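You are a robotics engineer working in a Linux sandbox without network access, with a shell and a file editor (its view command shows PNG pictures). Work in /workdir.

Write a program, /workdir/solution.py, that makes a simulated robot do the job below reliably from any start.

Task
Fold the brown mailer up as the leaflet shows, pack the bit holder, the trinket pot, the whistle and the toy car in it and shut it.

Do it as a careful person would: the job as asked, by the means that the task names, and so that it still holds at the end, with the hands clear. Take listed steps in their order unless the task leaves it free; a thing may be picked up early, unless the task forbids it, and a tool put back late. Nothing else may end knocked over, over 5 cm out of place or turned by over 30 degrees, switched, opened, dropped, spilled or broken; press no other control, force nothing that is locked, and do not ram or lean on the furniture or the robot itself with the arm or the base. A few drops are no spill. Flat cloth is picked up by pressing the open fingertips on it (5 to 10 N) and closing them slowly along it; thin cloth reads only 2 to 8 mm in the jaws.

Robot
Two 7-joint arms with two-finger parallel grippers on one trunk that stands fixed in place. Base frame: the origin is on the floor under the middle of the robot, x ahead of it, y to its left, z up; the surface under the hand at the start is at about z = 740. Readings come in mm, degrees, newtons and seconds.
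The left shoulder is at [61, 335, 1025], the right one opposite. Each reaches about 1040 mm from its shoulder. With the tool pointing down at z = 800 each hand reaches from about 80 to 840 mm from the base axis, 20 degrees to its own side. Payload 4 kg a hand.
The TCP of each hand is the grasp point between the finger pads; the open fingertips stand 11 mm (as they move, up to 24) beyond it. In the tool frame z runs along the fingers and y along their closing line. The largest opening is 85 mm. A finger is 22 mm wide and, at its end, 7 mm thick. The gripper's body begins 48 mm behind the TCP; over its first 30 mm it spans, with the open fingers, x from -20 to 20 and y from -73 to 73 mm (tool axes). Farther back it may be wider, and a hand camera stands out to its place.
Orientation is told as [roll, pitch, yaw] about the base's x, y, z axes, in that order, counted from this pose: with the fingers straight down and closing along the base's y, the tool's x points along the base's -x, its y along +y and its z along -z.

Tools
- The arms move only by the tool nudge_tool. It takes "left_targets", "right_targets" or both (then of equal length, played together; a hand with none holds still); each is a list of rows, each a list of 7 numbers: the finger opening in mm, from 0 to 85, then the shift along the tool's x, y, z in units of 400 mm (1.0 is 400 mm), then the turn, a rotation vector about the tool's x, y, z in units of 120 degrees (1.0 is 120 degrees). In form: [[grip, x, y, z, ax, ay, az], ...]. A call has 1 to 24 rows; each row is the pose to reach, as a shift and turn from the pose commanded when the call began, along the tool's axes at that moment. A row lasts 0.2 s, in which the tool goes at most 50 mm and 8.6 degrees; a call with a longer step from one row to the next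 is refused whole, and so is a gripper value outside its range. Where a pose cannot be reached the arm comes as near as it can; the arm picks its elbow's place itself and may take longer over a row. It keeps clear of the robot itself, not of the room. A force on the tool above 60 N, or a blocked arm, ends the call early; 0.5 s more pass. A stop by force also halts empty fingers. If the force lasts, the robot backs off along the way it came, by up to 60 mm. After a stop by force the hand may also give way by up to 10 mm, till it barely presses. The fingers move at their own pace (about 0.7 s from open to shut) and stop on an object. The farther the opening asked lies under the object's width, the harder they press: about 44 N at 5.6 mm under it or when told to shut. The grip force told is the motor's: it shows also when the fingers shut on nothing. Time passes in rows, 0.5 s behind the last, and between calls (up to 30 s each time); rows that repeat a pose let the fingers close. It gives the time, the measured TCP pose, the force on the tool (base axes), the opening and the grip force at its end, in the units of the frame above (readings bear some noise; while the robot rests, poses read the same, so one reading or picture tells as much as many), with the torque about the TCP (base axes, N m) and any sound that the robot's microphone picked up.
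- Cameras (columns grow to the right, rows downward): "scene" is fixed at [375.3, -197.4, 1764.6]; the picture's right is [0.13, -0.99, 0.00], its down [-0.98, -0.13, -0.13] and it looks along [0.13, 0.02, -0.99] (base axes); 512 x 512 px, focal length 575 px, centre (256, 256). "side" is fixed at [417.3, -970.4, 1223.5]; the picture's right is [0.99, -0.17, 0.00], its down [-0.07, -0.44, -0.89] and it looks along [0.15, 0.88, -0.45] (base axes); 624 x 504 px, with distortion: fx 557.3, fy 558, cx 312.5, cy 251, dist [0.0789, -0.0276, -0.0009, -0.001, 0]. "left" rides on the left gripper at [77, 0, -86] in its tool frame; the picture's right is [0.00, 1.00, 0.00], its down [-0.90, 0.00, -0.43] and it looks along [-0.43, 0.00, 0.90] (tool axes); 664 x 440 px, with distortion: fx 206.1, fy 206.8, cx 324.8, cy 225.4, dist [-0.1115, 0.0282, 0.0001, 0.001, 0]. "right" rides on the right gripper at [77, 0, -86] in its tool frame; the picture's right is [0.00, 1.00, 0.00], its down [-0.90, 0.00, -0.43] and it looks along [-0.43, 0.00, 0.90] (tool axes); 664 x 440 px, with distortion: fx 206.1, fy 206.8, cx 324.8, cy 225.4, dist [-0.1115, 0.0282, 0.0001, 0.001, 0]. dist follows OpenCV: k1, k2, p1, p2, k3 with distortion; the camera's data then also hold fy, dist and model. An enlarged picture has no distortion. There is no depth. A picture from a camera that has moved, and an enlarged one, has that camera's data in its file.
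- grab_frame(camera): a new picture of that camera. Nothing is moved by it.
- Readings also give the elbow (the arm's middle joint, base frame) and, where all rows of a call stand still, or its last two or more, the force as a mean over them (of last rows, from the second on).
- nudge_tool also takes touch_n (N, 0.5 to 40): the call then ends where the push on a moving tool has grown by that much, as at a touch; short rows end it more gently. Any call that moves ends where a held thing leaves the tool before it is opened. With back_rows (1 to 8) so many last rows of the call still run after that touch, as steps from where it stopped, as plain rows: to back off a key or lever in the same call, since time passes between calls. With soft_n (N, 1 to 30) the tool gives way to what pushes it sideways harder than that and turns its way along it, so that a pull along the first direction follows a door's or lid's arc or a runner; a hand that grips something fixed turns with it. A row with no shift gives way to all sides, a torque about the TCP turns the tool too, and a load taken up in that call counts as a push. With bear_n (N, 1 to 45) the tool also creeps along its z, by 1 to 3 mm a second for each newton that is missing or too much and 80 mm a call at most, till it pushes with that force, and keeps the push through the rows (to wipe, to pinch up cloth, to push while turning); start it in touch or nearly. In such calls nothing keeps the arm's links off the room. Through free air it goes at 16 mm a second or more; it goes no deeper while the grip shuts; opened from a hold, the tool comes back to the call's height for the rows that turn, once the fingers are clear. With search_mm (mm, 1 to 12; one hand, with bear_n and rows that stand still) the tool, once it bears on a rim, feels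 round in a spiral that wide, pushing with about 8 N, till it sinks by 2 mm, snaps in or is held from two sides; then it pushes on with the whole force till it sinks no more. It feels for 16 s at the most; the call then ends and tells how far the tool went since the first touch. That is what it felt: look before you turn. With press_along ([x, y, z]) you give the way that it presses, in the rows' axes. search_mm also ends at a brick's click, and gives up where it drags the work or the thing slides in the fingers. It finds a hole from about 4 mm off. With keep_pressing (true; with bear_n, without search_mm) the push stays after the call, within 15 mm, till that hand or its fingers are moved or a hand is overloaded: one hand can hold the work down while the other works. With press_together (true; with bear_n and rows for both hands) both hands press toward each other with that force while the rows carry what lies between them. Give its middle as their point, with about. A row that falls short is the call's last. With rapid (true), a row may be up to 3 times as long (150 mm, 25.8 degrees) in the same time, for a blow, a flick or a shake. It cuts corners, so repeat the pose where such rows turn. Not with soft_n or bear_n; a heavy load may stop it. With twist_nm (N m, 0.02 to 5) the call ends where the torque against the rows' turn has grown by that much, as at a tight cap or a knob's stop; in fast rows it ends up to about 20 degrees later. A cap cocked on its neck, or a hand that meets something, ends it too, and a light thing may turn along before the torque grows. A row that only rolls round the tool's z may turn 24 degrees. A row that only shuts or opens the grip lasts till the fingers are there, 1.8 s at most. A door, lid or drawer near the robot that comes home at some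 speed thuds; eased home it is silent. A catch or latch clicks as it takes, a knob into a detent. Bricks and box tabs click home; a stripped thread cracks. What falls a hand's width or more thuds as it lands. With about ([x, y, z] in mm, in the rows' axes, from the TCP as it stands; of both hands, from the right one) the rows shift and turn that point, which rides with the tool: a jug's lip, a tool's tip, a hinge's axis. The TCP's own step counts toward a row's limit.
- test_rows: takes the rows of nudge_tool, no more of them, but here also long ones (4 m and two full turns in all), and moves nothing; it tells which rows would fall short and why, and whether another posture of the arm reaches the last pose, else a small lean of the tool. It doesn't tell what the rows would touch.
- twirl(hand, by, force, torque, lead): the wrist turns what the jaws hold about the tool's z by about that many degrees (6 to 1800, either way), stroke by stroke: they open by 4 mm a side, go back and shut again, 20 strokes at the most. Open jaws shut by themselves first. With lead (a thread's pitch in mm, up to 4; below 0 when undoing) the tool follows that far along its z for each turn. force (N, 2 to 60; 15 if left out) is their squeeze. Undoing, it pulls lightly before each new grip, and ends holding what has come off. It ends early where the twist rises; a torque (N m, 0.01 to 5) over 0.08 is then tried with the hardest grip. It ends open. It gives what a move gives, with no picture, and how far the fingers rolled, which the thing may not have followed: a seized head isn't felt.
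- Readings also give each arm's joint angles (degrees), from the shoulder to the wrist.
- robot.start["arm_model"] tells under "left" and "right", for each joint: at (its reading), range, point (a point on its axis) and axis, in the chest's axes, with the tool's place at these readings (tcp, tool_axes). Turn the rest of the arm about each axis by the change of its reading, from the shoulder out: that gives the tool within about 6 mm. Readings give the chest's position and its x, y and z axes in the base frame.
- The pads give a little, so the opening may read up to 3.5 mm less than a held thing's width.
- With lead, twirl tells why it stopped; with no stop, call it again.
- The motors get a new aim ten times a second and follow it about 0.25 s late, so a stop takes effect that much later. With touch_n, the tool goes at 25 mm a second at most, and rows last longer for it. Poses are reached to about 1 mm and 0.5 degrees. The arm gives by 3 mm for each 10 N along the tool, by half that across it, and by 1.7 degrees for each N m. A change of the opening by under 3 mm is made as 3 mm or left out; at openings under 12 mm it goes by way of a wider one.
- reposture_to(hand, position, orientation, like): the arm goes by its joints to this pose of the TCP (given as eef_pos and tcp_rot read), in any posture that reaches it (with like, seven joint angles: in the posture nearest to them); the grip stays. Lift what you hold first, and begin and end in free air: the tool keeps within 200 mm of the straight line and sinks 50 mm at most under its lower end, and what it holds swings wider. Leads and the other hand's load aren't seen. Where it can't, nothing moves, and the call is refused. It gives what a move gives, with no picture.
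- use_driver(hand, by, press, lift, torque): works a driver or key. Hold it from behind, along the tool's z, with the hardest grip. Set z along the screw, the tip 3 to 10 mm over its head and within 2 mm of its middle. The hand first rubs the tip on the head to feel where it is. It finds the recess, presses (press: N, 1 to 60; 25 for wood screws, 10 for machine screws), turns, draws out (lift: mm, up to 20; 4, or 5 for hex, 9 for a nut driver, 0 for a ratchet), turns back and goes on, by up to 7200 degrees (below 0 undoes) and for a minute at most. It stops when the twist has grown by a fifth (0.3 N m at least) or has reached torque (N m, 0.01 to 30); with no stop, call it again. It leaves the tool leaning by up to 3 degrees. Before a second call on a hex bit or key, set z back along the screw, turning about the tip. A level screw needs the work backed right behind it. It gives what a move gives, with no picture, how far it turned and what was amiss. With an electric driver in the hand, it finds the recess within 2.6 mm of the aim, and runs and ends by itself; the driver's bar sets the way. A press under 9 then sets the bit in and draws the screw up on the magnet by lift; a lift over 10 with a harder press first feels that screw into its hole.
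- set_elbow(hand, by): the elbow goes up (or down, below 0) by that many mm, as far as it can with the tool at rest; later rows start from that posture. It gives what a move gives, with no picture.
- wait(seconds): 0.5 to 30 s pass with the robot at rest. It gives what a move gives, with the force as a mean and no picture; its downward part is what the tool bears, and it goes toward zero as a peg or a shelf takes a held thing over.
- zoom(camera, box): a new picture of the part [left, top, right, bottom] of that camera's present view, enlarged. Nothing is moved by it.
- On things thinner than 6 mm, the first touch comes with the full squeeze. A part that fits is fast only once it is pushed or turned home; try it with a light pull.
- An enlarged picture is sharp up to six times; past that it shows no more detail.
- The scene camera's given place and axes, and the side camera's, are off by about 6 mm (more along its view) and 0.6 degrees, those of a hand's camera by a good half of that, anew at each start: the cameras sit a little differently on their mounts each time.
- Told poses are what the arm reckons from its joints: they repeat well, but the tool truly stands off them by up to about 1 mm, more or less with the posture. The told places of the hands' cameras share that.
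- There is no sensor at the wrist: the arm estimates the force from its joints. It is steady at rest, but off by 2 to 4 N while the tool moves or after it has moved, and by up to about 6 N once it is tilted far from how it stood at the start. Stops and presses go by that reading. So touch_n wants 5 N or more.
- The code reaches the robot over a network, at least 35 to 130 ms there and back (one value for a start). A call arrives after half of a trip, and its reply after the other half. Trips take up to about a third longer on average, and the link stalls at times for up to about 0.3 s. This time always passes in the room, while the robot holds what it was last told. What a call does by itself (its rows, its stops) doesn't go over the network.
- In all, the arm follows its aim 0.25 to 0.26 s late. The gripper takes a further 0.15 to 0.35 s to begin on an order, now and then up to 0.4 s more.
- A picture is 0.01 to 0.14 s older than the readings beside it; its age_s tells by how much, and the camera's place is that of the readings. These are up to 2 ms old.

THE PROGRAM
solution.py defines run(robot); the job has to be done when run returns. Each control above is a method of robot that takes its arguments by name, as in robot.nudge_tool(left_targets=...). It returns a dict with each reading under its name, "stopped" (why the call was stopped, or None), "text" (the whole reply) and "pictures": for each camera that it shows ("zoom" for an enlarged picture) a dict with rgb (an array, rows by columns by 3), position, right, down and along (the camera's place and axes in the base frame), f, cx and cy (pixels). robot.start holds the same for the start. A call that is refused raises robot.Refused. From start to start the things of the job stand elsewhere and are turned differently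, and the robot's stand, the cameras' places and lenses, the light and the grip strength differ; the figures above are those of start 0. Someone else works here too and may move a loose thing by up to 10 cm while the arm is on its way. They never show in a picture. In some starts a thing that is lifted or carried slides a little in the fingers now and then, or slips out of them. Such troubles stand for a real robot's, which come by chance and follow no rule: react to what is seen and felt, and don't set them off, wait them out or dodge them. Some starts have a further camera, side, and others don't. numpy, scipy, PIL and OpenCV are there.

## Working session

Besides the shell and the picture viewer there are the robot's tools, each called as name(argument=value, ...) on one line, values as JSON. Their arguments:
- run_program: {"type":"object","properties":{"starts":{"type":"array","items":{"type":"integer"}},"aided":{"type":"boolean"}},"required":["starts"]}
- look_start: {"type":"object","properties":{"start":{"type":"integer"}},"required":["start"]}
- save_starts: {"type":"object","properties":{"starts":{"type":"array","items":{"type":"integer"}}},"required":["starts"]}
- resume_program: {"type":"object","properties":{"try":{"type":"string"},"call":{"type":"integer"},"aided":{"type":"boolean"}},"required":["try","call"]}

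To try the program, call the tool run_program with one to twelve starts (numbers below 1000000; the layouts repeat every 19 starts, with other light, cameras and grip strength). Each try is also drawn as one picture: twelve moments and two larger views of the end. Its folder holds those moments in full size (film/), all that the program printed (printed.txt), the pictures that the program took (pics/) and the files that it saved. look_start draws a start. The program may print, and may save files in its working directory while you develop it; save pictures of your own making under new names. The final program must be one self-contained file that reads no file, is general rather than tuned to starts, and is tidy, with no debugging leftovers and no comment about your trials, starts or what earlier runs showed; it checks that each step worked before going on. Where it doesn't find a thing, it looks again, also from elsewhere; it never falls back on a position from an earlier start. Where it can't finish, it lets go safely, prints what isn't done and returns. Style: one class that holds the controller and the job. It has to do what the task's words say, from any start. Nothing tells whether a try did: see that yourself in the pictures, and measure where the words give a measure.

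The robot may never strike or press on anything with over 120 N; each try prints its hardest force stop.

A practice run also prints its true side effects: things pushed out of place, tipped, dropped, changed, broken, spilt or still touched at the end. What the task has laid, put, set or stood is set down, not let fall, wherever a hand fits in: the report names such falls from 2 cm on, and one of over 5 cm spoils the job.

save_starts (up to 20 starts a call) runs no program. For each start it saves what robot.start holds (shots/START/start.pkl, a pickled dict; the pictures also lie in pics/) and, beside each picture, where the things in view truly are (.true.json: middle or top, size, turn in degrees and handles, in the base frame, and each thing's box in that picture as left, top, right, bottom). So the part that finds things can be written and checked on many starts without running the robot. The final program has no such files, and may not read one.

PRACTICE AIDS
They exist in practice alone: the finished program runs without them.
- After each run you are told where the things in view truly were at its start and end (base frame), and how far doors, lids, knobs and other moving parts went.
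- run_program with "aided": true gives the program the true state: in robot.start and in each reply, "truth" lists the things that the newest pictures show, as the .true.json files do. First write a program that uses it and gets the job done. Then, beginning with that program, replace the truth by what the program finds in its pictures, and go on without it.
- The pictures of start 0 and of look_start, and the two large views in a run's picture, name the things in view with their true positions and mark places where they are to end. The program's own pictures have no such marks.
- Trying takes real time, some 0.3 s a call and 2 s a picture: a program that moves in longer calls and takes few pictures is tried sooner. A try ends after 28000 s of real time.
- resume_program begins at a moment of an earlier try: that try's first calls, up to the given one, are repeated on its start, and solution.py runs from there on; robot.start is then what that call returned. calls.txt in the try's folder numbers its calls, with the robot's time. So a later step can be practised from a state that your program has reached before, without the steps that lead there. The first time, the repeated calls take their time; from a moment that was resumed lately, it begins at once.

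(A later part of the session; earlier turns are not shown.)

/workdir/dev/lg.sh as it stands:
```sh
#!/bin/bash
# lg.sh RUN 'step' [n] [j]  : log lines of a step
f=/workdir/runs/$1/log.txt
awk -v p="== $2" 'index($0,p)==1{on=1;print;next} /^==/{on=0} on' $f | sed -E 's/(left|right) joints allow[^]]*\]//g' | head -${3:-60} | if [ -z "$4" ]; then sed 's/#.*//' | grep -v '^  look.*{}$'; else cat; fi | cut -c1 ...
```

run_program(starts=[58,60,61,62,64,66,67,69], aided=true)

```text
start 58: the program ran to its end; ended at 872 s after 530 calls; force stops 0; side effects: none; picture: runs/083_start58/film.png
truly, at the start (base frame, mm): brown mailer middle [398.0, -312.0, 741.0], turned -85.0 degrees; bit holder middle [435.0, 142.0, 753.0], turned -98.0 degrees; brown mailer inside top [402.0, -311.0, 743.0], turned -85.0 degrees; trinket pot middle [530.0, 109.0, 753.0], turned -91.0 degrees; whistle middle [487.0, 154.0, 752.0], turned -106.0 degrees; toy car middle [594.0, 123.0, 754.0], turned -95.0 degrees; brown mailer lid middle [576.0, -297.0, 741.0], turned to 0.0 degrees (shut 90.0, open 0.0); brown mailer back wall middle [488.0, -304.0, 741.0], turned to -0.0 degrees (shut 90.0, open 0.0); brown mailer left lid wing middle [569.0, -189.0, 741.0], turned to 0.0 degrees (shut 90.0, open 0.0); order tray middle [509.0, 133.0, 746.0], turned -101.0 degrees; brown mailer tuck flap middle [661.0, -290.0, 741.0], turned to -0.0 degrees (shut 90.0, open 0.0); brown mailer right lid wing middle [587.0, -405.0, 741.0], turned to 0.0 degrees (shut 90.0, open 0.0); brown mailer left back ear middle [477.0, -183.0, 741.0], turned to 0.0 degrees (shut 90.0, open 0.0); brown mailer right back ear middle [496.0, -426.0, 741.0], turned to 0.0 degrees (shut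 90.0, open 0.0); brown mailer left outer wall middle [387.0, -185.0, 741.0], turned to 0.0 degrees (shut 90.0, open 0.0); brown mailer right outer wall middle [408.0, -439.0, 741.0], turned to 0.0 degrees (shut 90.0, open 0.0)
truly, at the end (base frame, mm): brown mailer middle [487.0, -222.0, 741.0], turned -84.0 degrees; bit holder middle [480.0, -172.0, 752.0], turned -84.0 degrees; brown mailer inside top [491.0, -221.0, 743.0], turned -84.0 degrees; trinket pot middle [521.0, -220.0, 752.0], turned 156.0 degrees; whistle middle [464.0, -222.0, 751.0], turned -164.0 degrees; toy car middle [491.0, -276.0, 753.0], turned -83.0 degrees; brown mailer right lid wing middle [502.0, -308.0, 834.0], turned to 90.0 degrees (shut 90.0, open 0.0); brown mailer tuck flap middle [461.0, -225.0, 915.0], turned to -10.7 degrees (shut 90.0, open 0.0); brown mailer right wall top middle [497.0, -316.0, 800.0], turned to 82.6 degrees (shut 90.0, open 0.0); brown mailer lid middle [510.0, -219.0, 846.0], turned to 38.9 degrees (shut 90.0, open 0.0); brown mailer right outer wall middle [497.0, -320.0, 771.0], turned to 89.6 degrees (shut 90.0, open 0.0); brown mailer right inner wall middle [497.0, -313.0, 772.0], turned to 96.6 degrees (shut 90.0, open 0.0); brown mailer right front ear middle [463.0, -320.0, 769.0], turned to 89.5 degrees (shut 90.0, open 0.0); brown mailer right back ear middle [531.0, -313.0, 769.0], turned to 89.5 degrees (shut 90.0, open 0.0); order tray middle [510.0, 133.0, 746.0], turned -101.0 degrees; brown mailer front wall middle [426.0, -228.0, 770.0], turned to 89.6 degrees (shut 90.0, open 0.0)
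truly, parts that move: brown mailer lid turns from 90 (shut) to 0 (open) degrees: 0 at the start, -68 to 88.8 on the way, 38.9 at the end; brown mailer back wall turns from 90 (shut) to 0 (open) degrees: -0 at the start, -0 to 140.6 on the way, 89.3 at the end; brown mailer left lid wing turns from 90 (shut) to 0 (open) degrees: 0 at the start, -0.9 to 155.9 on the way, 89.5 at the end; brown mailer tuck flap turns from 90 (shut) to 0 (open) degrees: -0 at the start, -61.2 to 111.6 on the way, -10.7 at the end; brown mailer right lid wing turns from 90 (shut) to 0 (open) degrees: 0 at the start, -10.5 to 156.7 on the way, 90 at the end; brown mailer left back ear turns from 90 (shut) to 0 (open) degrees: 0 at the start, -12.3 to 129.9 on the way, 89.5 at the end; brown mailer right back ear turns from 90 (shut) to 0 (open) degrees: 0 at the start, -12.3 to 129.2 on the way, 89.5 at the end; brown mailer left outer wall turns from 90 (shut) to 0 (open) degrees: 0 at the start, 0 to 95.4 on the way, 89.5 at the end
Trouble in shutting the lid: the mailer is not seen clearly
  (call 515 )
Trouble in shutting the lid: the mailer is not seen clearly
  (call 522 )
Trouble in shutting the lid: the mailer is not seen clearly
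  (call 526 )
Trouble in shutting the lid: the mailer is not seen clearly
  (call 530 )
Not done: shutting the lid
elbow 106 at 263 calls 530

start 60: the program ran to its end; ended at 812 s after 477 calls; force stops 0; side effects: none; picture: runs/083_start60/film.png
truly, at the start (base frame, mm): brown mailer middle [439.0, -163.0, 741.0], turned -78.0 degrees; bit holder middle [431.0, 165.0, 753.0], turned -87.0 degrees; brown mailer inside top [443.0, -163.0, 743.0], turned -78.0 degrees; trinket pot middle [530.0, 150.0, 753.0], turned -80.0 degrees; whistle middle [479.0, 187.0, 752.0], turned -95.0 degrees; toy car middle [590.0, 175.0, 754.0], turned -84.0 degrees; order tray middle [505.0, 170.0, 746.0], turned -90.0 degrees; brown mailer back wall middle [527.0, -145.0, 741.0], turned to -0.0 degrees (shut 90.0, open 0.0); brown mailer right back ear middle [551.0, -265.0, 741.0], turned to 0.0 degrees (shut 90.0, open 0.0); brown mailer right outer wall middle [465.0, -288.0, 741.0], turned to 0.0 degrees (shut 90.0, open 0.0); brown mailer right wall top middle [472.0, -320.0, 741.0], turned to 0.0 degrees (shut 90.0, open 0.0); brown mailer right lid wing middle [638.0, -232.0, 741.0], turned to 0.0 degrees (shut 90.0, open 0.0); brown mailer right inner wall middle [478.0, -351.0, 741.0], turned to 0.0 degrees (shut 90.0, open 0.0); brown mailer lid middle [614.0, -126.0, 741.0], turned to -0.0 degrees (shut 90.0, open 0.0); brown mailer right front ear middle [377.0, -301.0, 741.0], turned to -0.0 degrees (shut 90.0, open 0.0); brown mailer front wall middle [350.0, -182.0, 741.0], turned to 0.0 degrees (shut 90.0, open 0.0)
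truly, at the end (base frame, mm): brown mailer middle [525.0, -122.0, 741.0], turned -91.0 degrees; bit holder middle [525.0, -74.0, 752.0], turned -91.0 degrees; brown mailer inside top [529.0, -122.0, 743.0], turned -91.0 degrees; trinket pot middle [556.0, -122.0, 752.0], turned 147.0 degrees; whistle middle [499.0, -117.0, 751.0], turned -167.0 degrees; toy car middle [524.0, -173.0, 753.0], turned -91.0 degrees; brown mailer right wall top middle [522.0, -217.0, 800.0], turned to 83.2 degrees (shut 90.0, open 0.0); brown mailer left wall top middle [527.0, -27.0, 800.0], turned to 83.2 degrees (shut 90.0, open 0.0); brown mailer right outer wall middle [522.0, -221.0, 771.0], turned to 89.6 degrees (shut 90.0, open 0.0); brown mailer left outer wall middle [527.0, -24.0, 771.0], turned to 89.6 degrees (shut 90.0, open 0.0); brown mailer right lid wing middle [523.0, -208.0, 776.0], turned to 91.7 degrees (shut 90.0, open 0.0); brown mailer right inner wall middle [523.0, -214.0, 772.0], turned to 96.0 degrees (shut 90.0, open 0.0); brown mailer right front ear middle [488.0, -216.0, 770.0], turned to 89.5 degrees (shut 90.0, open 0.0); brown mailer left lid wing middle [527.0, -35.0, 776.0], turned to 89.0 degrees (shut 90.0, open 0.0); brown mailer left front ear middle [493.0, -26.0, 770.0], turned to 89.5 degrees (shut 90.0, open 0.0); brown mailer left inner wall middle [527.0, -31.0, 772.0], turned to 96.0 degrees (shut 90.0, open 0.0)
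truly, parts that move: brown mailer back wall turns from 90 (shut) to 0 (open) degrees: -0 at the start, -0 to 140.5 on the way, 91.1 at the end; brown mailer right back ear turns from 90 (shut) to 0 (open) degrees: 0 at the start, -12 to 131.7 on the way, 89.5 at the end; brown mailer right outer wall turns from 90 (shut) to 0 (open) degrees: 0 at the start, 0 to 96.8 on the way, 89.6 at the end; brown mailer right wall top turns from 90 (shut) to 0 (open) degrees: 0 at the start, 0 to 98.2 on the way, 83.2 at the end; brown mailer right lid wing turns from 90 (shut) to 0 (open) degrees: 0 at the start, -11.7 to 157.1 on the way, 91.7 at the end; brown mailer right inner wall turns from 90 (shut) to 0 (open) degrees: 0 at the start, 0 to 108.8 on the way, 96 at the end; brown mailer lid turns from 90 (shut) to 0 (open) degrees: -0 at the start, -68 to 91.1 on the way, 91.1 at the end; brown mailer right front ear turns from 90 (shut) to 0 (open) degrees: -0 at the start, -0 to 130.4 on the way, 89.5 at the end
The mailer is folded, packed and shut.
elbow 83 at 243 calls 477

start 61: the program ran to its end; ended at 939 s after 576 calls; force stops 0; side effects: none; picture: runs/083_start61/film.png
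truly, at the start (base frame, mm): brown mailer middle [440.0, -222.0, 741.0], turned -80.0 degrees; bit holder middle [430.0, 126.0, 753.0], turned -83.0 degrees; brown mailer inside top [443.0, -221.0, 743.0], turned -80.0 degrees; trinket pot middle [529.0, 118.0, 753.0], turned -76.0 degrees; whistle middle [476.0, 151.0, 752.0], turned -91.0 degrees; toy car middle [587.0, 148.0, 754.0], turned -80.0 degrees; brown mailer back wall middle [529.0, -207.0, 741.0], turned to -0.0 degrees (shut 90.0, open 0.0); brown mailer left back ear middle [507.0, -87.0, 741.0], turned to 0.0 degrees (shut 90.0, open 0.0); brown mailer lid middle [617.0, -192.0, 741.0], turned to -0.0 degrees (shut 90.0, open 0.0); brown mailer left outer wall middle [418.0, -96.0, 741.0], turned to 0.0 degrees (shut 90.0, open 0.0); brown mailer left lid wing middle [600.0, -85.0, 741.0], turned to 0.0 degrees (shut 90.0, open 0.0); brown mailer right back ear middle [548.0, -328.0, 741.0], turned to 0.0 degrees (shut 90.0, open 0.0); brown mailer left wall top middle [413.0, -64.0, 741.0], turned to 0.0 degrees (shut 90.0, open 0.0); order tray middle [503.0, 137.0, 746.0], turned -86.0 degrees; brown mailer front wall middle [351.0, -237.0, 741.0], turned to 0.0 degrees (shut 90.0, open 0.0); brown mailer right lid wing middle [636.0, -299.0, 741.0], turned to 0.0 degrees (shut 90.0, open 0.0)
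truly, at the end (base frame, mm): brown mailer middle [502.0, -119.0, 741.0], turned -85.0 degrees; bit holder middle [497.0, -71.0, 752.0], turned -86.0 degrees; brown mailer inside top [506.0, -118.0, 743.0], turned -85.0 degrees; trinket pot middle [534.0, -117.0, 752.0], turned 145.0 degrees; whistle middle [476.0, -118.0, 751.0], turned -168.0 degrees; toy car middle [506.0, -170.0, 753.0], turned -88.0 degrees; brown mailer right wall top middle [509.0, -214.0, 800.0], turned to 83.8 degrees (shut 90.0, open 0.0); brown mailer left wall top middle [494.0, -24.0, 799.0], turned to 92.4 degrees (shut 90.0, open 0.0); brown mailer right outer wall middle [510.0, -217.0, 771.0], turned to 89.5 degrees (shut 90.0, open 0.0); brown mailer left outer wall middle [494.0, -20.0, 771.0], turned to 89.5 degrees (shut 90.0, open 0.0); order tray middle [504.0, 137.0, 746.0], turned -86.0 degrees; brown mailer left lid wing middle [495.0, -32.0, 776.0], turned to 89.1 degrees (shut 90.0, open 0.0); brown mailer right lid wing middle [509.0, -205.0, 776.0], turned to 90.6 degrees (shut 90.0, open 0.0); brown mailer right inner wall middle [509.0, -210.0, 772.0], turned to 95.4 degrees (shut 90.0, open 0.0); brown mailer right front ear middle [475.0, -216.0, 770.0], turned to 89.5 degrees (shut 90.0, open 0.0); brown mailer left front ear middle [460.0, -27.0, 770.0], turned to 89.5 degrees (shut 90.0, open 0.0)
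truly, parts that move: brown mailer back wall turns from 90 (shut) to 0 (open) degrees: -0 at the start, -0 to 139.3 on the way, 91 at the end; brown mailer left back ear turns from 90 (shut) to 0 (open) degrees: 0 at the start, -9.4 to 128.9 on the way, 89.5 at the end; brown mailer lid turns from 90 (shut) to 0 (open) degrees: -0 at the start, -67 to 91.2 on the way, 91.2 at the end; brown mailer left outer wall turns from 90 (shut) to 0 (open) degrees: 0 at the start, 0 to 96.1 on the way, 89.5 at the end; brown mailer left lid wing turns from 90 (shut) to 0 (open) degrees: 0 at the start, -0.6 to 158.7 on the way, 89.1 at the end; brown mailer right back ear turns from 90 (shut) to 0 (open) degrees: 0 at the start, -9.4 to 131.7 on the way, 89.5 at the end; brown mailer left wall top turns from 90 (shut) to 0 (open) degrees: 0 at the start, -0.1 to 98.1 on the way, 92.4 at the end; brown mailer front wall turns from 90 (shut) to 0 (open) degrees: 0 at the start, 0 to 131.7 on the way, 89.4 at the end
FAILED shutting the lid calls 482 510
FAILED shutting the lid calls 510 532
FAILED shutting the lid calls 532 554
FAILED shutting the lid calls 554 576
Not done: shutting the lid
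elbow 87 at 255 calls 576

start 62: the program ran to its end; ended at 1008 s after 622 calls; force stops 0; side effects: none; picture: runs/083_start62/film.png
truly, at the start (base frame, mm): brown mailer middle [327.0, -186.0, 741.0], turned -96.0 degrees; bit holder middle [382.0, 170.0, 753.0], turned -86.0 degrees; brown mailer inside top [331.0, -187.0, 743.0], turned -96.0 degrees; trinket pot middle [481.0, 157.0, 753.0], turned -79.0 degrees; whistle middle [430.0, 193.0, 752.0], turned -94.0 degrees; toy car middle [541.0, 184.0, 754.0], turned -83.0 degrees; order tray middle [456.0, 177.0, 746.0], turned -89.0 degrees; brown mailer back wall middle [417.0, -195.0, 741.0], turned to -0.0 degrees (shut 90.0, open 0.0); brown mailer lid middle [506.0, -204.0, 741.0], turned to -0.0 degrees (shut 90.0, open 0.0); brown mailer left back ear middle [428.0, -73.0, 741.0], turned to 0.0 degrees (shut 90.0, open 0.0); brown mailer left lid wing middle [518.0, -96.0, 741.0], turned to 0.0 degrees (shut 90.0, open 0.0); brown mailer left outer wall middle [340.0, -60.0, 741.0], turned to 0.0 degrees (shut 90.0, open 0.0); brown mailer right back ear middle [404.0, -317.0, 741.0], turned to 0.0 degrees (shut 90.0, open 0.0); brown mailer right lid wing middle [496.0, -312.0, 741.0], turned to 0.0 degrees (shut 90.0, open 0.0); brown mailer left wall top middle [343.0, -27.0, 741.0], turned to 0.0 degrees (shut 90.0, open 0.0); brown mailer tuck flap middle [591.0, -212.0, 741.0], turned to -0.0 degrees (shut 90.0, open 0.0)
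truly, at the end (base frame, mm): brown mailer middle [466.0, -119.0, 741.0], turned -86.0 degrees; bit holder middle [462.0, -68.0, 752.0], turned -86.0 degrees; brown mailer inside top [470.0, -119.0, 743.0], turned -86.0 degrees; trinket pot middle [500.0, -116.0, 752.0], turned 153.0 degrees; whistle middle [445.0, -115.0, 751.0], turned -165.0 degrees; toy car middle [467.0, -169.0, 753.0], turned -86.0 degrees; brown mailer left lid wing middle [460.0, -33.0, 818.0], turned to 91.8 degrees (shut 90.0, open 0.0); brown mailer right lid wing middle [471.0, -206.0, 818.0], turned to 90.6 degrees (shut 90.0, open 0.0); brown mailer left wall top middle [460.0, -24.0, 800.0], turned to 83.6 degrees (shut 90.0, open 0.0); brown mailer right wall top middle [473.0, -214.0, 800.0], turned to 84.1 degrees (shut 90.0, open 0.0); brown mailer left outer wall middle [460.0, -21.0, 771.0], turned to 89.5 degrees (shut 90.0, open 0.0); brown mailer right outer wall middle [473.0, -217.0, 771.0], turned to 89.5 degrees (shut 90.0, open 0.0); brown mailer right front ear middle [438.0, -216.0, 769.0], turned to 89.5 degrees (shut 90.0, open 0.0); brown mailer left inner wall middle [461.0, -28.0, 772.0], turned to 95.6 degrees (shut 90.0, open 0.0); brown mailer left front ear middle [426.0, -26.0, 769.0], turned to 89.5 degrees (shut 90.0, open 0.0); brown mailer right inner wall middle [472.0, -210.0, 772.0], turned to 95.1 degrees (shut 90.0, open 0.0)
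truly, parts that move: brown mailer back wall turns from 90 (shut) to 0 (open) degrees: -0 at the start, -0 to 138.9 on the way, 90.3 at the end; brown mailer lid turns from 90 (shut) to 0 (open) degrees: -0 at the start, -69 to 89 on the way, 53.8 at the end; brown mailer left back ear turns from 90 (shut) to 0 (open) degrees: 0 at the start, -8.6 to 129.5 on the way, 89.5 at the end; brown mailer left lid wing turns from 90 (shut) to 0 (open) degrees: 0 at the start, -0.8 to 162.9 on the way, 91.8 at the end; brown mailer left outer wall turns from 90 (shut) to 0 (open) degrees: 0 at the start, 0 to 95.3 on the way, 89.5 at the end; brown mailer right back ear turns from 90 (shut) to 0 (open) degrees: 0 at the start, -8.6 to 130.1 on the way, 89.5 at the end; brown mailer right lid wing turns from 90 (shut) to 0 (open) degrees: 0 at the start, -9.8 to 157.7 on the way, 90.6 at the end; brown mailer left wall top turns from 90 (shut) to 0 (open) degrees: 0 at the start, -0.1 to 96.1 on the way, 83.6 at the end
FAILED folding the left wing calls 317 337
A move was cut short: the toy car is not in the jaws
  (call 467 )
FAILED shutting the lid calls 491 523
FAILED shutting the lid calls 523 554
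FAILED shutting the lid calls 554 585
FAILED shutting the lid calls 585 622
Not done: shutting the lid
elbow 71 at 253 calls 622

start 64: the program ran to its end; ended at 829 s after 465 calls; force stops 4, the hardest at 65 N; side effects: none; picture: runs/083_start64/film.png
truly, at the start (base frame, mm): brown mailer middle [441.0, -163.0, 741.0], turned -121.0 degrees; bit holder middle [431.0, 165.0, 753.0], turned -91.0 degrees; brown mailer inside top [444.0, -165.0, 743.0], turned -121.0 degrees; trinket pot middle [528.0, 143.0, 753.0], turned -84.0 degrees; whistle middle [480.0, 183.0, 752.0], turned -99.0 degrees; toy car middle [590.0, 163.0, 754.0], turned -88.0 degrees; order tray middle [505.0, 165.0, 746.0], turned -94.0 degrees; brown mailer right outer wall middle [374.0, -272.0, 741.0], turned to 0.0 degrees (shut 90.0, open 0.0); brown mailer front wall middle [363.0, -116.0, 741.0], turned to 0.0 degrees (shut 90.0, open 0.0); brown mailer back wall middle [518.0, -210.0, 741.0], turned to -0.0 degrees (shut 90.0, open 0.0); brown mailer right front ear middle [301.0, -221.0, 741.0], turned to -0.0 degrees (shut 90.0, open 0.0); brown mailer right wall top middle [358.0, -299.0, 741.0], turned to 0.0 degrees (shut 90.0, open 0.0); brown mailer right back ear middle [453.0, -314.0, 741.0], turned to 0.0 degrees (shut 90.0, open 0.0); brown mailer right inner wall middle [341.0, -327.0, 741.0], turned to 0.0 degrees (shut 90.0, open 0.0); brown mailer left outer wall middle [507.0, -54.0, 741.0], turned to 0.0 degrees (shut 90.0, open 0.0); brown mailer left front ear middle [428.0, -12.0, 741.0], turned to -0.0 degrees (shut 90.0, open 0.0)
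truly, at the end (base frame, mm): brown mailer middle [520.0, -134.0, 741.0], turned -94.0 degrees; bit holder middle [431.0, 165.0, 753.0], turned -91.0 degrees; brown mailer inside top [524.0, -135.0, 743.0], turned -94.0 degrees; trinket pot middle [528.0, 143.0, 753.0], turned -84.0 degrees; whistle middle [480.0, 183.0, 752.0], turned -99.0 degrees; toy car middle [590.0, 163.0, 754.0], turned -88.0 degrees; brown mailer right inner wall middle [510.0, -286.0, 788.0], turned to 47.5 degrees (shut 90.0, open 0.0); brown mailer right lid wing middle [592.0, -248.0, 859.0], turned to 5.1 degrees (shut 90.0, open 0.0); brown mailer left lid wing middle [608.0, -32.0, 858.0], turned to 0.1 degrees (shut 90.0, open 0.0); brown mailer left wall top middle [526.0, -39.0, 800.0], turned to 83.3 degrees (shut 90.0, open 0.0); brown mailer right wall top middle [510.0, -291.0, 757.0], turned to 42.7 degrees (shut 90.0, open 0.0); brown mailer right front ear middle [478.0, -235.0, 770.0], turned to 73.4 degrees (shut 90.0, open 0.0); brown mailer left outer wall middle [527.0, -36.0, 771.0], turned to 89.5 degrees (shut 90.0, open 0.0); brown mailer left front ear middle [492.0, -37.0, 770.0], turned to 89.5 degrees (shut 90.0, open 0.0); brown mailer left inner wall middle [526.0, -43.0, 772.0], turned to 96.0 degrees (shut 90.0, open 0.0); brown mailer right back ear middle [549.0, -239.0, 770.0], turned to 74.9 degrees (shut 90.0, open 0.0)
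truly, parts that move: brown mailer right outer wall turns from 90 (shut) to 0 (open) degrees: 0 at the start, 0 to 96.3 on the way, 13 at the end; brown mailer front wall turns from 90 (shut) to 0 (open) degrees: 0 at the start, 0 to 132 on the way, 88.6 at the end; brown mailer back wall turns from 90 (shut) to 0 (open) degrees: -0 at the start, -0 to 139.9 on the way, 88.7 at the end; brown mailer right front ear turns from 90 (shut) to 0 (open) degrees: -0 at the start, -0 to 127.3 on the way, 73.4 at the end; brown mailer right wall top turns from 90 (shut) to 0 (open) degrees: 0 at the start, -11.3 to 112.1 on the way, 42.7 at the end; brown mailer right back ear turns from 90 (shut) to 0 (open) degrees: 0 at the start, -10.8 to 129.3 on the way, 74.9 at the end; brown mailer right inner wall turns from 90 (shut) to 0 (open) degrees: 0 at the start, -9.7 to 85.6 on the way, 47.5 at the end; brown mailer left outer wall turns from 90 (shut) to 0 (open) degrees: 0 at the start, 0 to 95.9 on the way, 89.5 at the end
A move was cut short: stopped in row 11 (right hand): the force on the tool passed its limit at 64 N (the readings are from after the stop); the commanded pose is now the measured one
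  (call 301 )
FAILED locking the right inner wall calls 284 307
A move was cut short: stopped in row 3 (right hand): the force on the tool passed its limit at 62 N (the readings are from after the stop); the commanded pose is now the measured one
  (call 353 )
FAILED locking the right inner wall calls 307 360
A move was cut short: stopped in row 3 (right hand): the force on the tool passed its limit at 65 N (the readings are from after the stop); the commanded pose is now the measured one
  (call 405 )
FAILED locking the right inner wall calls 360 412
A move was cut short: stopped in row 3 (right hand): the force on the tool passed its limit at 62 N (the readings are from after the stop); the commanded pose is now the measured one
  (call 457 )
FAILED locking the right inner wall calls 412 465
Not done: locking the right inner wall; folding the left wing; folding the right wing; folding the tuck flap; packing the four things; shutting the lid
elbow 44 at 257 calls 465

start 66: the program ran to its end; ended at 820 s after 508 calls; force stops 0; side effects: none; picture: runs/083_start66/film.png
truly, at the start (base frame, mm): brown mailer middle [408.0, -154.0, 741.0], turned -109.0 degrees; bit holder middle [429.0, 165.0, 753.0], turned -81.0 degrees; brown mailer inside top [412.0, -156.0, 743.0], turned -109.0 degrees; trinket pot middle [529.0, 160.0, 753.0], turned -74.0 degrees; whistle middle [475.0, 191.0, 752.0], turned -89.0 degrees; toy car middle [586.0, 191.0, 754.0], turned -78.0 degrees; brown mailer back wall middle [494.0, -184.0, 741.0], turned to -0.0 degrees (shut 90.0, open 0.0); brown mailer lid middle [578.0, -213.0, 741.0], turned to -0.0 degrees (shut 90.0, open 0.0); brown mailer right back ear middle [453.0, -299.0, 741.0], turned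 to 0.0 degrees (shut 90.0, open 0.0); order tray middle [502.0, 178.0, 746.0], turned -84.0 degrees; brown mailer right lid wing middle [544.0, -316.0, 741.0], turned to 0.0 degrees (shut 90.0, open 0.0); brown mailer right outer wall middle [367.0, -275.0, 741.0], turned to 0.0 degrees (shut 90.0, open 0.0); brown mailer left back ear middle [533.0, -68.0, 741.0], turned to 0.0 degrees (shut 90.0, open 0.0); brown mailer right wall top middle [356.0, -305.0, 741.0], turned to 0.0 degrees (shut 90.0, open 0.0); brown mailer tuck flap middle [658.0, -241.0, 741.0], turned to -0.0 degrees (shut 90.0, open 0.0); brown mailer left lid wing middle [615.0, -111.0, 741.0], turned to 0.0 degrees (shut 90.0, open 0.0)
truly, at the end (base frame, mm): brown mailer middle [523.0, -113.0, 741.0], turned -97.0 degrees; bit holder middle [527.0, -64.0, 752.0], turned -97.0 degrees; brown mailer inside top [526.0, -114.0, 743.0], turned -97.0 degrees; trinket pot middle [554.0, -118.0, 752.0], turned 143.0 degrees; whistle middle [497.0, -108.0, 751.0], turned 180.0 degrees; toy car middle [514.0, -165.0, 753.0], turned -97.0 degrees; brown mailer left wall top middle [534.0, -19.0, 799.0], turned to 92.1 degrees (shut 90.0, open 0.0); brown mailer right wall top middle [511.0, -208.0, 800.0], turned to 83.3 degrees (shut 90.0, open 0.0); brown mailer left outer wall middle [534.0, -15.0, 771.0], turned to 89.5 degrees (shut 90.0, open 0.0); brown mailer right outer wall middle [511.0, -211.0, 771.0], turned to 89.6 degrees (shut 90.0, open 0.0); brown mailer left lid wing middle [533.0, -26.0, 776.0], turned to 89.1 degrees (shut 90.0, open 0.0); brown mailer left front ear middle [500.0, -15.0, 770.0], turned to 89.5 degrees (shut 90.0, open 0.0); brown mailer right lid wing middle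 [512.0, -199.0, 776.0], turned to 91.3 degrees (shut 90.0, open 0.0); brown mailer right front ear middle [477.0, -203.0, 770.0], turned to 89.5 degrees (shut 90.0, open 0.0); brown mailer right inner wall middle [512.0, -204.0, 772.0], turned to 95.9 degrees (shut 90.0, open 0.0); brown mailer left inner wall middle [533.0, -22.0, 771.0], turned to 87.2 degrees (shut 90.0, open 0.0)
truly, parts that move: brown mailer back wall turns from 90 (shut) to 0 (open) degrees: -0 at the start, -0 to 138.5 on the way, 91.1 at the end; brown mailer lid turns from 90 (shut) to 0 (open) degrees: -0 at the start, -67.5 to 91.1 on the way, 91.1 at the end; brown mailer right back ear turns from 90 (shut) to 0 (open) degrees: 0 at the start, -7.8 to 128.8 on the way, 89.5 at the end; brown mailer right lid wing turns from 90 (shut) to 0 (open) degrees: 0 at the start, -10.8 to 158 on the way, 91.3 at the end; brown mailer right outer wall turns from 90 (shut) to 0 (open) degrees: 0 at the start, 0 to 96.4 on the way, 89.6 at the end; brown mailer left back ear turns from 90 (shut) to 0 (open) degrees: 0 at the start, -7.8 to 129.9 on the way, 89.5 at the end; brown mailer right wall top turns from 90 (shut) to 0 (open) degrees: 0 at the start, 0 to 98.3 on the way, 83.3 at the end; brown mailer tuck flap turns from 90 (shut) to 0 (open) degrees: -0 at the start, -0 to 111.4 on the way, 88.4 at the end
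A move was cut short: the whistle is not in the jaws
  (call 434 )
The mailer is folded, packed and shut.
elbow 68 at 244 calls 508

start 67: the program ran to its end; ended at 825 s after 492 calls; force stops 0; side effects: none; picture: runs/083_start67/film.png
truly, at the start (base frame, mm): brown mailer middle [492.0, -113.0, 741.0], turned -45.0 degrees; bit holder middle [481.0, 265.0, 753.0], turned -87.0 degrees; brown mailer inside top [495.0, -110.0, 743.0], turned -45.0 degrees; trinket pot middle [580.0, 250.0, 753.0], turned -80.0 degrees; whistle middle [529.0, 286.0, 752.0], turned -95.0 degrees; toy car middle [640.0, 275.0, 754.0], turned -84.0 degrees; brown mailer back wall middle [556.0, -49.0, 741.0], turned to -0.0 degrees (shut 90.0, open 0.0); brown mailer right back ear middle [642.0, -135.0, 741.0], turned to 0.0 degrees (shut 90.0, open 0.0); brown mailer lid middle [618.0, 15.0, 741.0], turned to 0.0 degrees (shut 90.0, open 0.0); brown mailer right outer wall middle [583.0, -203.0, 741.0], turned to 0.0 degrees (shut 90.0, open 0.0); brown mailer left back ear middle [468.0, 36.0, 741.0], turned to 0.0 degrees (shut 90.0, open 0.0); brown mailer front wall middle [429.0, -178.0, 741.0], turned to 0.0 degrees (shut 90.0, open 0.0); brown mailer left outer wall middle [401.0, -24.0, 741.0], turned to 0.0 degrees (shut 90.0, open 0.0); brown mailer right wall top middle [606.0, -225.0, 741.0], turned to 0.0 degrees (shut 90.0, open 0.0); brown mailer right lid wing middle [696.0, -60.0, 741.0], turned to 0.0 degrees (shut 90.0, open 0.0); brown mailer left lid wing middle [542.0, 92.0, 741.0], turned to 0.0 degrees (shut 90.0, open 0.0)
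truly, at the end (base frame, mm): brown mailer middle [548.0, -31.0, 741.0], turned -92.0 degrees; bit holder middle [549.0, 18.0, 752.0], turned -93.0 degrees; brown mailer inside top [552.0, -31.0, 743.0], turned -92.0 degrees; trinket pot middle [581.0, -33.0, 752.0], turned 145.0 degrees; whistle middle [523.0, -28.0, 751.0], turned -174.0 degrees; toy car middle [545.0, -81.0, 753.0], turned -92.0 degrees; brown mailer left wall top middle [552.0, 64.0, 800.0], turned to 83.2 degrees (shut 90.0, open 0.0); brown mailer right wall top middle [545.0, -126.0, 800.0], turned to 82.4 degrees (shut 90.0, open 0.0); brown mailer left outer wall middle [552.0, 67.0, 771.0], turned to 89.6 degrees (shut 90.0, open 0.0); brown mailer right outer wall middle [544.0, -130.0, 771.0], turned to 89.6 degrees (shut 90.0, open 0.0); brown mailer left lid wing middle [551.0, 56.0, 776.0], turned to 89.3 degrees (shut 90.0, open 0.0); brown mailer left front ear middle [517.0, 65.0, 770.0], turned to 89.5 degrees (shut 90.0, open 0.0); brown mailer left inner wall middle [552.0, 60.0, 772.0], turned to 96.0 degrees (shut 90.0, open 0.0); brown mailer right lid wing middle [545.0, -118.0, 776.0], turned to 90.4 degrees (shut 90.0, open 0.0); brown mailer right inner wall middle [545.0, -123.0, 772.0], turned to 96.8 degrees (shut 90.0, open 0.0); brown mailer right front ear middle [510.0, -125.0, 770.0], turned to 89.5 degrees (shut 90.0, open 0.0)
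truly, parts that move: brown mailer back wall turns from 90 (shut) to 0 (open) degrees: -0 at the start, -0 to 139.4 on the way, 91.2 at the end; brown mailer right back ear turns from 90 (shut) to 0 (open) degrees: 0 at the start, -9.8 to 130.3 on the way, 89.5 at the end; brown mailer lid turns from 90 (shut) to 0 (open) degrees: 0 at the start, -67.7 to 91 on the way, 90.9 at the end; brown mailer right outer wall turns from 90 (shut) to 0 (open) degrees: 0 at the start, 0 to 97.2 on the way, 89.6 at the end; brown mailer left back ear turns from 90 (shut) to 0 (open) degrees: 0 at the start, -9.8 to 129.7 on the way, 89.6 at the end; brown mailer front wall turns from 90 (shut) to 0 (open) degrees: 0 at the start, 0 to 132 on the way, 89.2 at the end; brown mailer left outer wall turns from 90 (shut) to 0 (open) degrees: 0 at the start, 0 to 96.8 on the way, 89.6 at the end; brown mailer right wall top turns from 90 (shut) to 0 (open) degrees: 0 at the start, -0.1 to 98.1 on the way, 82.4 at the end
The mailer is folded, packed and shut.
elbow 42 at 256 calls 492

start 69: the program ran to its end; ended at 928 s after 559 calls; force stops 0; side effects: none; picture: runs/083_start69/film.png
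truly, at the start (base frame, mm): brown mailer middle [413.0, -160.0, 741.0], turned -68.0 degrees; bit holder middle [385.0, 165.0, 753.0], turned -90.0 degrees; brown mailer inside top [416.0, -159.0, 743.0], turned -68.0 degrees; trinket pot middle [483.0, 144.0, 753.0], turned -83.0 degrees; whistle middle [434.0, 184.0, 752.0], turned -98.0 degrees; toy car middle [544.0, 166.0, 754.0], turned -87.0 degrees; order tray middle [459.0, 166.0, 746.0], turned -93.0 degrees; brown mailer back wall middle [496.0, -125.0, 741.0], turned to -0.0 degrees (shut 90.0, open 0.0); brown mailer right back ear middle [542.0, -239.0, 741.0], turned to 0.0 degrees (shut 90.0, open 0.0); brown mailer lid middle [578.0, -92.0, 741.0], turned to -0.0 degrees (shut 90.0, open 0.0); brown mailer right lid wing middle [621.0, -191.0, 741.0], turned to 0.0 degrees (shut 90.0, open 0.0); brown mailer right outer wall middle [461.0, -278.0, 741.0], turned to 0.0 degrees (shut 90.0, open 0.0); brown mailer right wall top middle [474.0, -308.0, 741.0], turned to 0.0 degrees (shut 90.0, open 0.0); brown mailer left lid wing middle [538.0, 9.0, 741.0], turned to 0.0 degrees (shut 90.0, open 0.0); brown mailer right inner wall middle [486.0, -337.0, 741.0], turned to 0.0 degrees (shut 90.0, open 0.0); brown mailer left back ear middle [448.0, -13.0, 741.0], turned to 0.0 degrees (shut 90.0, open 0.0)
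truly, at the end (base frame, mm): brown mailer middle [497.0, -109.0, 741.0], turned -92.0 degrees; bit holder middle [499.0, -59.0, 752.0], turned -93.0 degrees; brown mailer inside top [501.0, -109.0, 743.0], turned -92.0 degrees; trinket pot middle [529.0, -110.0, 752.0], turned 148.0 degrees; whistle middle [473.0, -107.0, 751.0], turned -180.0 degrees; toy car middle [493.0, -159.0, 753.0], turned -93.0 degrees; brown mailer left wall top middle [501.0, -14.0, 800.0], turned to 82.9 degrees (shut 90.0, open 0.0); brown mailer right wall top middle [493.0, -204.0, 800.0], turned to 83.7 degrees (shut 90.0, open 0.0); brown mailer left outer wall middle [501.0, -10.0, 771.0], turned to 89.6 degrees (shut 90.0, open 0.0); brown mailer right outer wall middle [493.0, -207.0, 771.0], turned to 89.6 degrees (shut 90.0, open 0.0); brown mailer left lid wing middle [500.0, -21.0, 776.0], turned to 89.1 degrees (shut 90.0, open 0.0); brown mailer left inner wall middle [500.0, -17.0, 772.0], turned to 96.3 degrees (shut 90.0, open 0.0); brown mailer right lid wing middle [494.0, -195.0, 776.0], turned to 90.4 degrees (shut 90.0, open 0.0); brown mailer left front ear middle [466.0, -12.0, 770.0], turned to 89.5 degrees (shut 90.0, open 0.0); brown mailer right front ear middle [459.0, -202.0, 770.0], turned to 89.5 degrees (shut 90.0, open 0.0); brown mailer right inner wall middle [493.0, -200.0, 772.0], turned to 95.5 degrees (shut 90.0, open 0.0)
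truly, parts that move: brown mailer back wall turns from 90 (shut) to 0 (open) degrees: -0 at the start, -0 to 140 on the way, 91 at the end; brown mailer right back ear turns from 90 (shut) to 0 (open) degrees: 0 at the start, -10.9 to 129.4 on the way, 89.5 at the end; brown mailer lid turns from 90 (shut) to 0 (open) degrees: -0 at the start, -68.5 to 91.2 on the way, 91.2 at the end; brown mailer right lid wing turns from 90 (shut) to 0 (open) degrees: 0 at the start, -9.7 to 156.8 on the way, 90.4 at the end; brown mailer right outer wall turns from 90 (shut) to 0 (open) degrees: 0 at the start, 0 to 96.4 on the way, 89.6 at the end; brown mailer right wall top turns from 90 (shut) to 0 (open) degrees: 0 at the start, 0 to 98.1 on the way, 83.7 at the end; brown mailer left lid wing turns from 90 (shut) to 0 (open) degrees: 0 at the start, 0 to 155.6 on the way, 89.1 at the end; brown mailer right inner wall turns from 90 (shut) to 0 (open) degrees: 0 at the start, 0 to 108.8 on the way, 95.5 at the end
A move was cut short: the whistle is not in the jaws
  (call 444 )
FAILED shutting the lid calls 487 515
FAILED shutting the lid calls 515 537
The mailer is folded, packed and shut.
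elbow 71 at 254 calls 559
```

```bash
cd /workdir; for k in 58 62; do dev/lg.sh 083_start$k 'shutting' 34 | cut -c1-190; done
```

```text
== shutting the lid call 486
[487] 810 shut L(-200.2,-29.3,159.2|1,-0,0|0)  
[488] 813 hold L(-99.4,-8.6,124.0|1,1,1|0)  
  look 74 q [0.58] [499.3, -135.6, -89.7] err [0.6, 0.3, 0.3] {} 1.1s
[491] 815 hold L(-100.7,-9.7,87.7|1,-1,-2|0)  
[492] 816 hold L(-100.4,-10.2,67.9|2,0,1|0)  
[493] 818 hold L(-99.0,-10.7,59.3|-2,-5,24|0)  
[494] 819 hold L(-99.2,-10.6,59.4|0,-2,24|0)  
  look 75 q [0.58] [499.2, -135.8, -90.0] err [0.8, 0.2, -0.0] {} 1.0s
[497] 822 shut R(27.0,103.4,249.8|2,0,0|85)  
[498] 824 shut R(28.1,104.6,142.1|1,1,0|85) lid=-35 tuck=67 
[499] 828 shut R(28.8,-64.1,110.3|2,-2,4|85) lid=61 tuck=-48 LW=90 
[500] 830 shut R(27.8,-50.4,109.3|2,-1,3|61) lid=57 tuck=-9 
[501] 832 shut R(27.8,-39.9,103.1|1,-3,3|45) lid=62 tuck=-25 box=(503,-135,-88,0) 
[502] 834 shut R(27.3,-28.5,98.6|2,-6,4|35) lid=61 tuck=-28 box=(504,-135,-87,0) 
[503] 836 shut R(27.5,-33.2,77.8|2,-4,4|41) lid=74 tuck=-48 
[504] 838 shut R(27.3,-43.3,81.3|4,1,1|53) lid=72 tuck=-46 
[505] 841 shut R(27.6,-50.8,60.0|2,-2,10|54) lid=89 tuck=-61 
[506] 842 shut R(27.9,-52.1,124.5|0,1,-2|52) lid=55 tuck=-11 stopped in row 2 (right hand): the held thing left the tool; the commanded pose is now the measured one 
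[507] 842 shut R(27.9,-52.4,124.6|1,1,-2|52)  
[508] 844 retire R(199.6,-14.9,165.4|0,-0,2|3) lid=36 tuck=-35 LT=92 RT=83 box=(488,-215,-86,11) 
[509] 846 retire L(-99.3,-13.1,144.3|1,-0,-0|0) lid=37 tuck=-36 
[510] 849 retire L(-200.5,-14.8,164.6|2,-0,-2|0)  
[511] 852 retire L(-200.4,-15.1,165.4|0,0,-1|0) box=(488,-216,-86,11) 
  look 76 q [0.03, 0.07] [499.2, -135.8, -90.0] err [-80.2, 11.2, -4.0] {lid=-27/37, tuck=56/-36, front=88/90, back=88} 6.2s
LETGO RuntimeError: the mailer is not seen clearly
[516] 860 let_go R(199.7,-14.8,165.1|1,1,1|23) lid=39 tuck=-11 box=(487,-222,-84,0) 
[517] 861 let_go R(224.4,-15.3,231.2|1,2,-1|23)  
[518] 863 retire R(199.0,-14.8,164.1|1,0,-1|0)  
  look 77 q [-0.06, 0.11] [499.2, -135.8, -90.0] err [-86.2, 12.2, -6.0] {} 3.7s
LETGO RuntimeError: the mailer is not seen clearly
  look 78 q [-0.06, 0.11] [499.2, -135.8, -90.0] err [-86.2, 12.2, -6.0] {} 2.7s
LETGO RuntimeError: the mailer is not seen clearly
  look 79 q [-0.06, 0.1] [499.2, -135.8, -90.0] err [-86.2, 12.2, -6.0] {} 3.3s
== shutting the lid call 491
[492] 809 shut L(-199.6,-30.9,160.0|-1,2,-0|0)  
[493] 812 hold L(-99.5,-10.5,124.5|-3,4,-0|0)  
  look 73 q [0.47] [455.0, -114.4, -91.7] err [1.4, 1.0, -0.7] {} 1.1s
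[496] 815 hold L(-101.2,-9.9,88.3|-1,1,0|0)  
[497] 815 hold L(-101.3,-9.8,68.1|-1,3,1|0)  
[498] 817 hold L(-99.5,-10.0,59.8|-4,-2,25|0)  
[499] 818 hold L(-100.5,-9.8,59.4|-2,-1,24|0)  
  look 74 q [0.54] [455.0, -114.6, -91.7] err [1.6, 1.0, -0.7] {} 1.0s
[502] 822 shut R(29.1,104.4,249.7|-0,-1,2|85)  
[503] 825 shut R(27.8,105.1,141.6|1,-1,2|85) lid=-36 tuck=68 
[504] 829 shut R(28.2,-64.2,109.6|0,-2,5|85) lid=61 tuck=-49 
[505] 831 shut R(27.9,-50.2,107.9|-1,-3,4|60) lid=58 tuck=-14 
[506] 833 shut R(27.6,-41.1,103.3|1,-1,1|43) lid=62 tuck=-25 box=(459,-114,-89,0) stopped in row 7 (right hand): the held thing left the tool; the commanded pose is now the measured one 
[507] 834 shut R(27.8,-39.4,103.2|-1,-6,4|44) tuck=-27 
[508] 836 shut R(27.6,-28.8,97.0|-0,-5,6|34) tuck=-32 box=(460,-114,-89,0) 
[509] 838 shut R(27.7,-32.8,76.8|0,-3,5|41) lid=74 tuck=-50 
[510] 840 shut R(28.3,-43.5,80.1|-0,0,2|54) lid=73 tuck=-47 
[511] 843 shut R(28.4,-50.2,60.1|2,-2,17|54) lid=89 tuck=-60 
[512] 844 shut R(29.2,-51.2,123.3|-2,-1,0|52) lid=55 tuck=-10 stopped in row 2 (right hand): the held thing left the tool; the commanded pose is now the measured one 
[513] 845 shut R(28.1,-52.7,124.3|-1,-1,1|52)  
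[514] 847 retire R(200.6,-15.7,164.7|-3,-2,1|0) back=91 lid=50 LT=84 box=(460,-116,-89,0) 
[515] 848 retire L(-101.4,-11.3,131.1|-1,1,1|0)  
[516] 851 retire L(-199.8,-14.1,165.9|-1,1,0|0)  
[517] 854 retire L(-200.0,-13.9,166.2|-2,2,-1|0)  
  look 75 q [0.46] [456.6, -116.9, -89.0] err [0.8, -3.5, -0.0] {lid=54, tuck=58, front=88, back=88} 2.4s
  look 76 q [0.45, 0.45] [456.5, -116.9, -88.9] err [0.8, -3.5, 0.1] {} 1.4s
FAILED shutting the lid
[524] 862 shut L(-200.3,-30.0,159.6|-1,3,1|0)  
[525] 865 hold L(-100.6,-10.2,123.8|-1,1,-0|0)  
  look 77 q [0.42, 0.43] [456.8, -116.5, -89.2] err [0.5, -3.2, -0.2] {} 1.4s
[530] 868 hold L(-100.2,-9.9,88.3|-0,2,1|0) box=(460,-117,-89,0) 
[531] 868 hold L(-99.5,-10.1,67.8|-1,0,2|0)  
[532] 870 hold L(-98.7,-9.4,59.2|-3,-1,23|0)  
```

```bash
cd /workdir; for k in 61 69 60; do dev/lg.sh 083_start$k 'shutting' 34 | tail -n +9 | cut -c1-190; echo; done
```

```text
  look 72 q [0.65] [502.0, -118.2, -85.4] err [0.3, 0.9, -0.4] {} 0.9s
[493] 801 shut R(29.2,104.8,250.8|-1,-2,-2|85)  
[494] 804 shut R(28.0,105.4,141.0|0,-0,0|85) lid=-35 tuck=70 
[495] 808 shut R(27.2,-62.3,108.2|-1,-1,1|85) lid=57 tuck=59 
[496] 810 shut R(27.1,-50.3,108.5|-0,-1,0|61)  
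[497] 812 shut R(27.2,-39.8,102.9|-1,-2,2|44) lid=59 tuck=80 
[498] 814 shut R(27.3,-30.1,97.7|1,-5,2|36) lid=61 tuck=112 
[499] 816 shut R(27.4,-32.8,78.8|-1,-4,5|43) lid=71 tuck=108 
[500] 818 shut R(27.3,-46.0,79.0|0,-2,-1|52) lid=74 tuck=101 
[501] 821 shut R(27.3,-51.7,57.3|1,-0,6|52) front=89 lid=91 tuck=88 
[502] 822 shut R(27.2,-52.6,124.6|-1,-1,-2|52) tuck=89 
[503] 824 retire R(199.5,-14.8,165.2|1,-1,-0|0) back=91 
[504] 825 retire L(-99.9,-11.9,130.0|1,0,-1|0)  
[505] 828 retire L(-200.1,-14.7,165.9|2,1,-0|0)  
[506] 831 retire L(-200.2,-14.8,165.1|2,-0,0|0)  
  look 73 q [0.55] [502.0, -118.3, -85.2] err [0.4, 0.9, -0.2] {lid=96, tuck=66, front=88, back=88} 2.7s
  look 74 q [0.55] [502.0, -118.3, -85.2] err [0.4, 1.0, -0.2] {} 0.8s
FAILED shutting the lid
[511] 838 shut L(-199.9,-29.4,160.3|1,0,0|0)  
[512] 841 hold L(-100.0,-9.9,124.8|1,1,-0|0)  
  look 75 q [0.53] [502.0, -117.9, -85.3] err [-0.0, 1.0, -0.3] {} 0.9s
[515] 843 hold L(-100.1,-9.2,88.1|2,0,2|0)  
[516] 844 hold L(-100.6,-9.0,68.2|1,-0,1|0)  
[517] 846 hold L(-98.9,-9.8,58.9|-2,-6,24|0) LT=92 
[518] 847 hold L(-98.9,-9.8,58.9|-1,-3,25|0)  
  look 76 q [0.55] [502.2, -118.1, -85.2] err [0.2, 1.2, -0.2] {} 0.6s

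  look 75 q [0.62] [496.6, -109.1, -92.8] err [1.1, -0.3, -0.8] {} 0.6s
[498] 822 shut R(29.4,104.2,249.4|-0,-1,1|85)  
[499] 824 shut R(28.9,105.0,142.0|1,-2,2|85) lid=-36 tuck=68 box=(497,-109,-92,0) 
[500] 828 shut R(29.2,-62.5,109.1|0,-0,3|85) lid=57 tuck=62 LW=88 
[501] 830 shut R(29.3,-49.4,108.9|1,0,1|61)  
[502] 832 shut R(29.1,-39.2,103.2|1,-3,1|45) lid=58 tuck=79 
[503] 834 shut R(28.9,-30.2,98.6|-0,-6,4|34) lid=61 tuck=109 
[504] 837 shut R(29.3,-33.5,78.4|-1,-5,2|43) lid=72 tuck=104 
[505] 838 shut R(29.4,-44.5,80.9|1,1,2|52) front=89 lid=71 tuck=102 
[506] 841 shut R(29.1,-51.6,56.8|1,-2,7|52) lid=91 tuck=88 LW=89 
[507] 843 shut R(27.6,-52.9,124.2|-0,-1,-0|52)  
[508] 844 retire R(199.6,-14.1,166.1|-1,-1,0|0) back=91 
[509] 846 retire L(-100.6,-11.9,129.8|-3,-1,-2|0)  
[510] 849 retire L(-200.2,-14.7,164.7|-2,-1,-1|0)  
[511] 852 retire L(-200.0,-15.4,165.0|-1,-1,-1|0)  
  look 76 q [0.53] [496.8, -109.0, -92.4] err [0.0, -0.2, -0.4] {lid=94, tuck=70, front=88, back=88} 3.0s
  look 77 q [0.52] [496.8, -108.9, -92.4] err [-0.1, -0.2, -0.4] {} 0.7s
FAILED shutting the lid
[516] 859 shut L(-200.0,-29.4,159.8|-0,-1,-1|0)  
[517] 862 hold L(-100.0,-9.0,123.8|-3,-0,0|0)  
  look 78 q [0.51] [496.9, -108.4, -92.7] err [-0.6, -0.1, -0.7] {} 0.9s
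[520] 864 hold L(-100.4,-11.1,87.9|-2,0,-2|0)  
[521] 865 hold L(-100.1,-10.6,68.9|-1,-1,-1|0)  
[522] 867 hold L(-98.7,-10.3,59.1|-5,-7,23|0)  
[523] 868 hold L(-100.3,-10.2,58.9|-1,-1,24|0)  
  look 79 q [0.49] [496.9, -108.5, -92.8] err [-0.5, -0.1, -0.8] {} 0.7s

  look 67 q [0.63] [524.8, -122.1, -91.1] err [0.1, -0.2, 0.9] {} 0.8s
[459] 777 shut R(27.6,106.2,250.3|0,-0,0|85)  
[460] 780 shut R(28.0,107.7,140.9|1,0,1|85) lid=-36 tuck=69 
[461] 785 shut R(27.7,-61.4,108.6|-1,2,2|85) lid=57 tuck=60 LW=88 
[462] 786 shut R(28.4,-49.3,108.0|-0,1,1|61)  
[463] 789 shut R(27.6,-38.6,103.2|1,0,2|46) lid=58 tuck=81 
[464] 791 shut R(28.3,-30.8,98.9|-0,-2,3|35) lid=60 tuck=109 stopped in row 8 (right hand): the held thing left the tool; the commanded pose is now the measured one 
[465] 792 shut R(28.0,-28.7,96.8|-1,-5,4|35) lid=61 tuck=114 
[466] 794 shut R(27.9,-31.7,77.4|1,-2,4|44) lid=72 tuck=108 LW=89 box=(525,-122,-91,0) 
[467] 796 shut R(27.7,-43.5,79.1|-0,3,2|52) front=89 tuck=102 
[468] 799 shut R(27.9,-50.2,56.9|2,0,8|53) lid=91 tuck=88 
[469] 800 shut R(28.0,-51.9,123.3|1,1,-0|52)  
[470] 802 retire R(199.4,-13.5,165.3|-1,2,1|0) back=91 
[471] 803 retire L(-99.1,-12.6,127.6|0,0,-1|0)  
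[472] 806 retire L(-200.3,-14.6,165.8|-0,-1,-2|0)  
[473] 809 retire L(-201.1,-14.3,165.1|-0,0,-0|0)  
  look 68 q [0.47] [521.8, -121.7, -91.0] err [-0.2, -3.2, -0.0] {lid=95, tuck=50, front=88, back=88} 2.3s
  look 69 q [0.47] [522.0, -121.9, -90.8] err [-0.1, -3.0, 0.2] {} 0.9s
```

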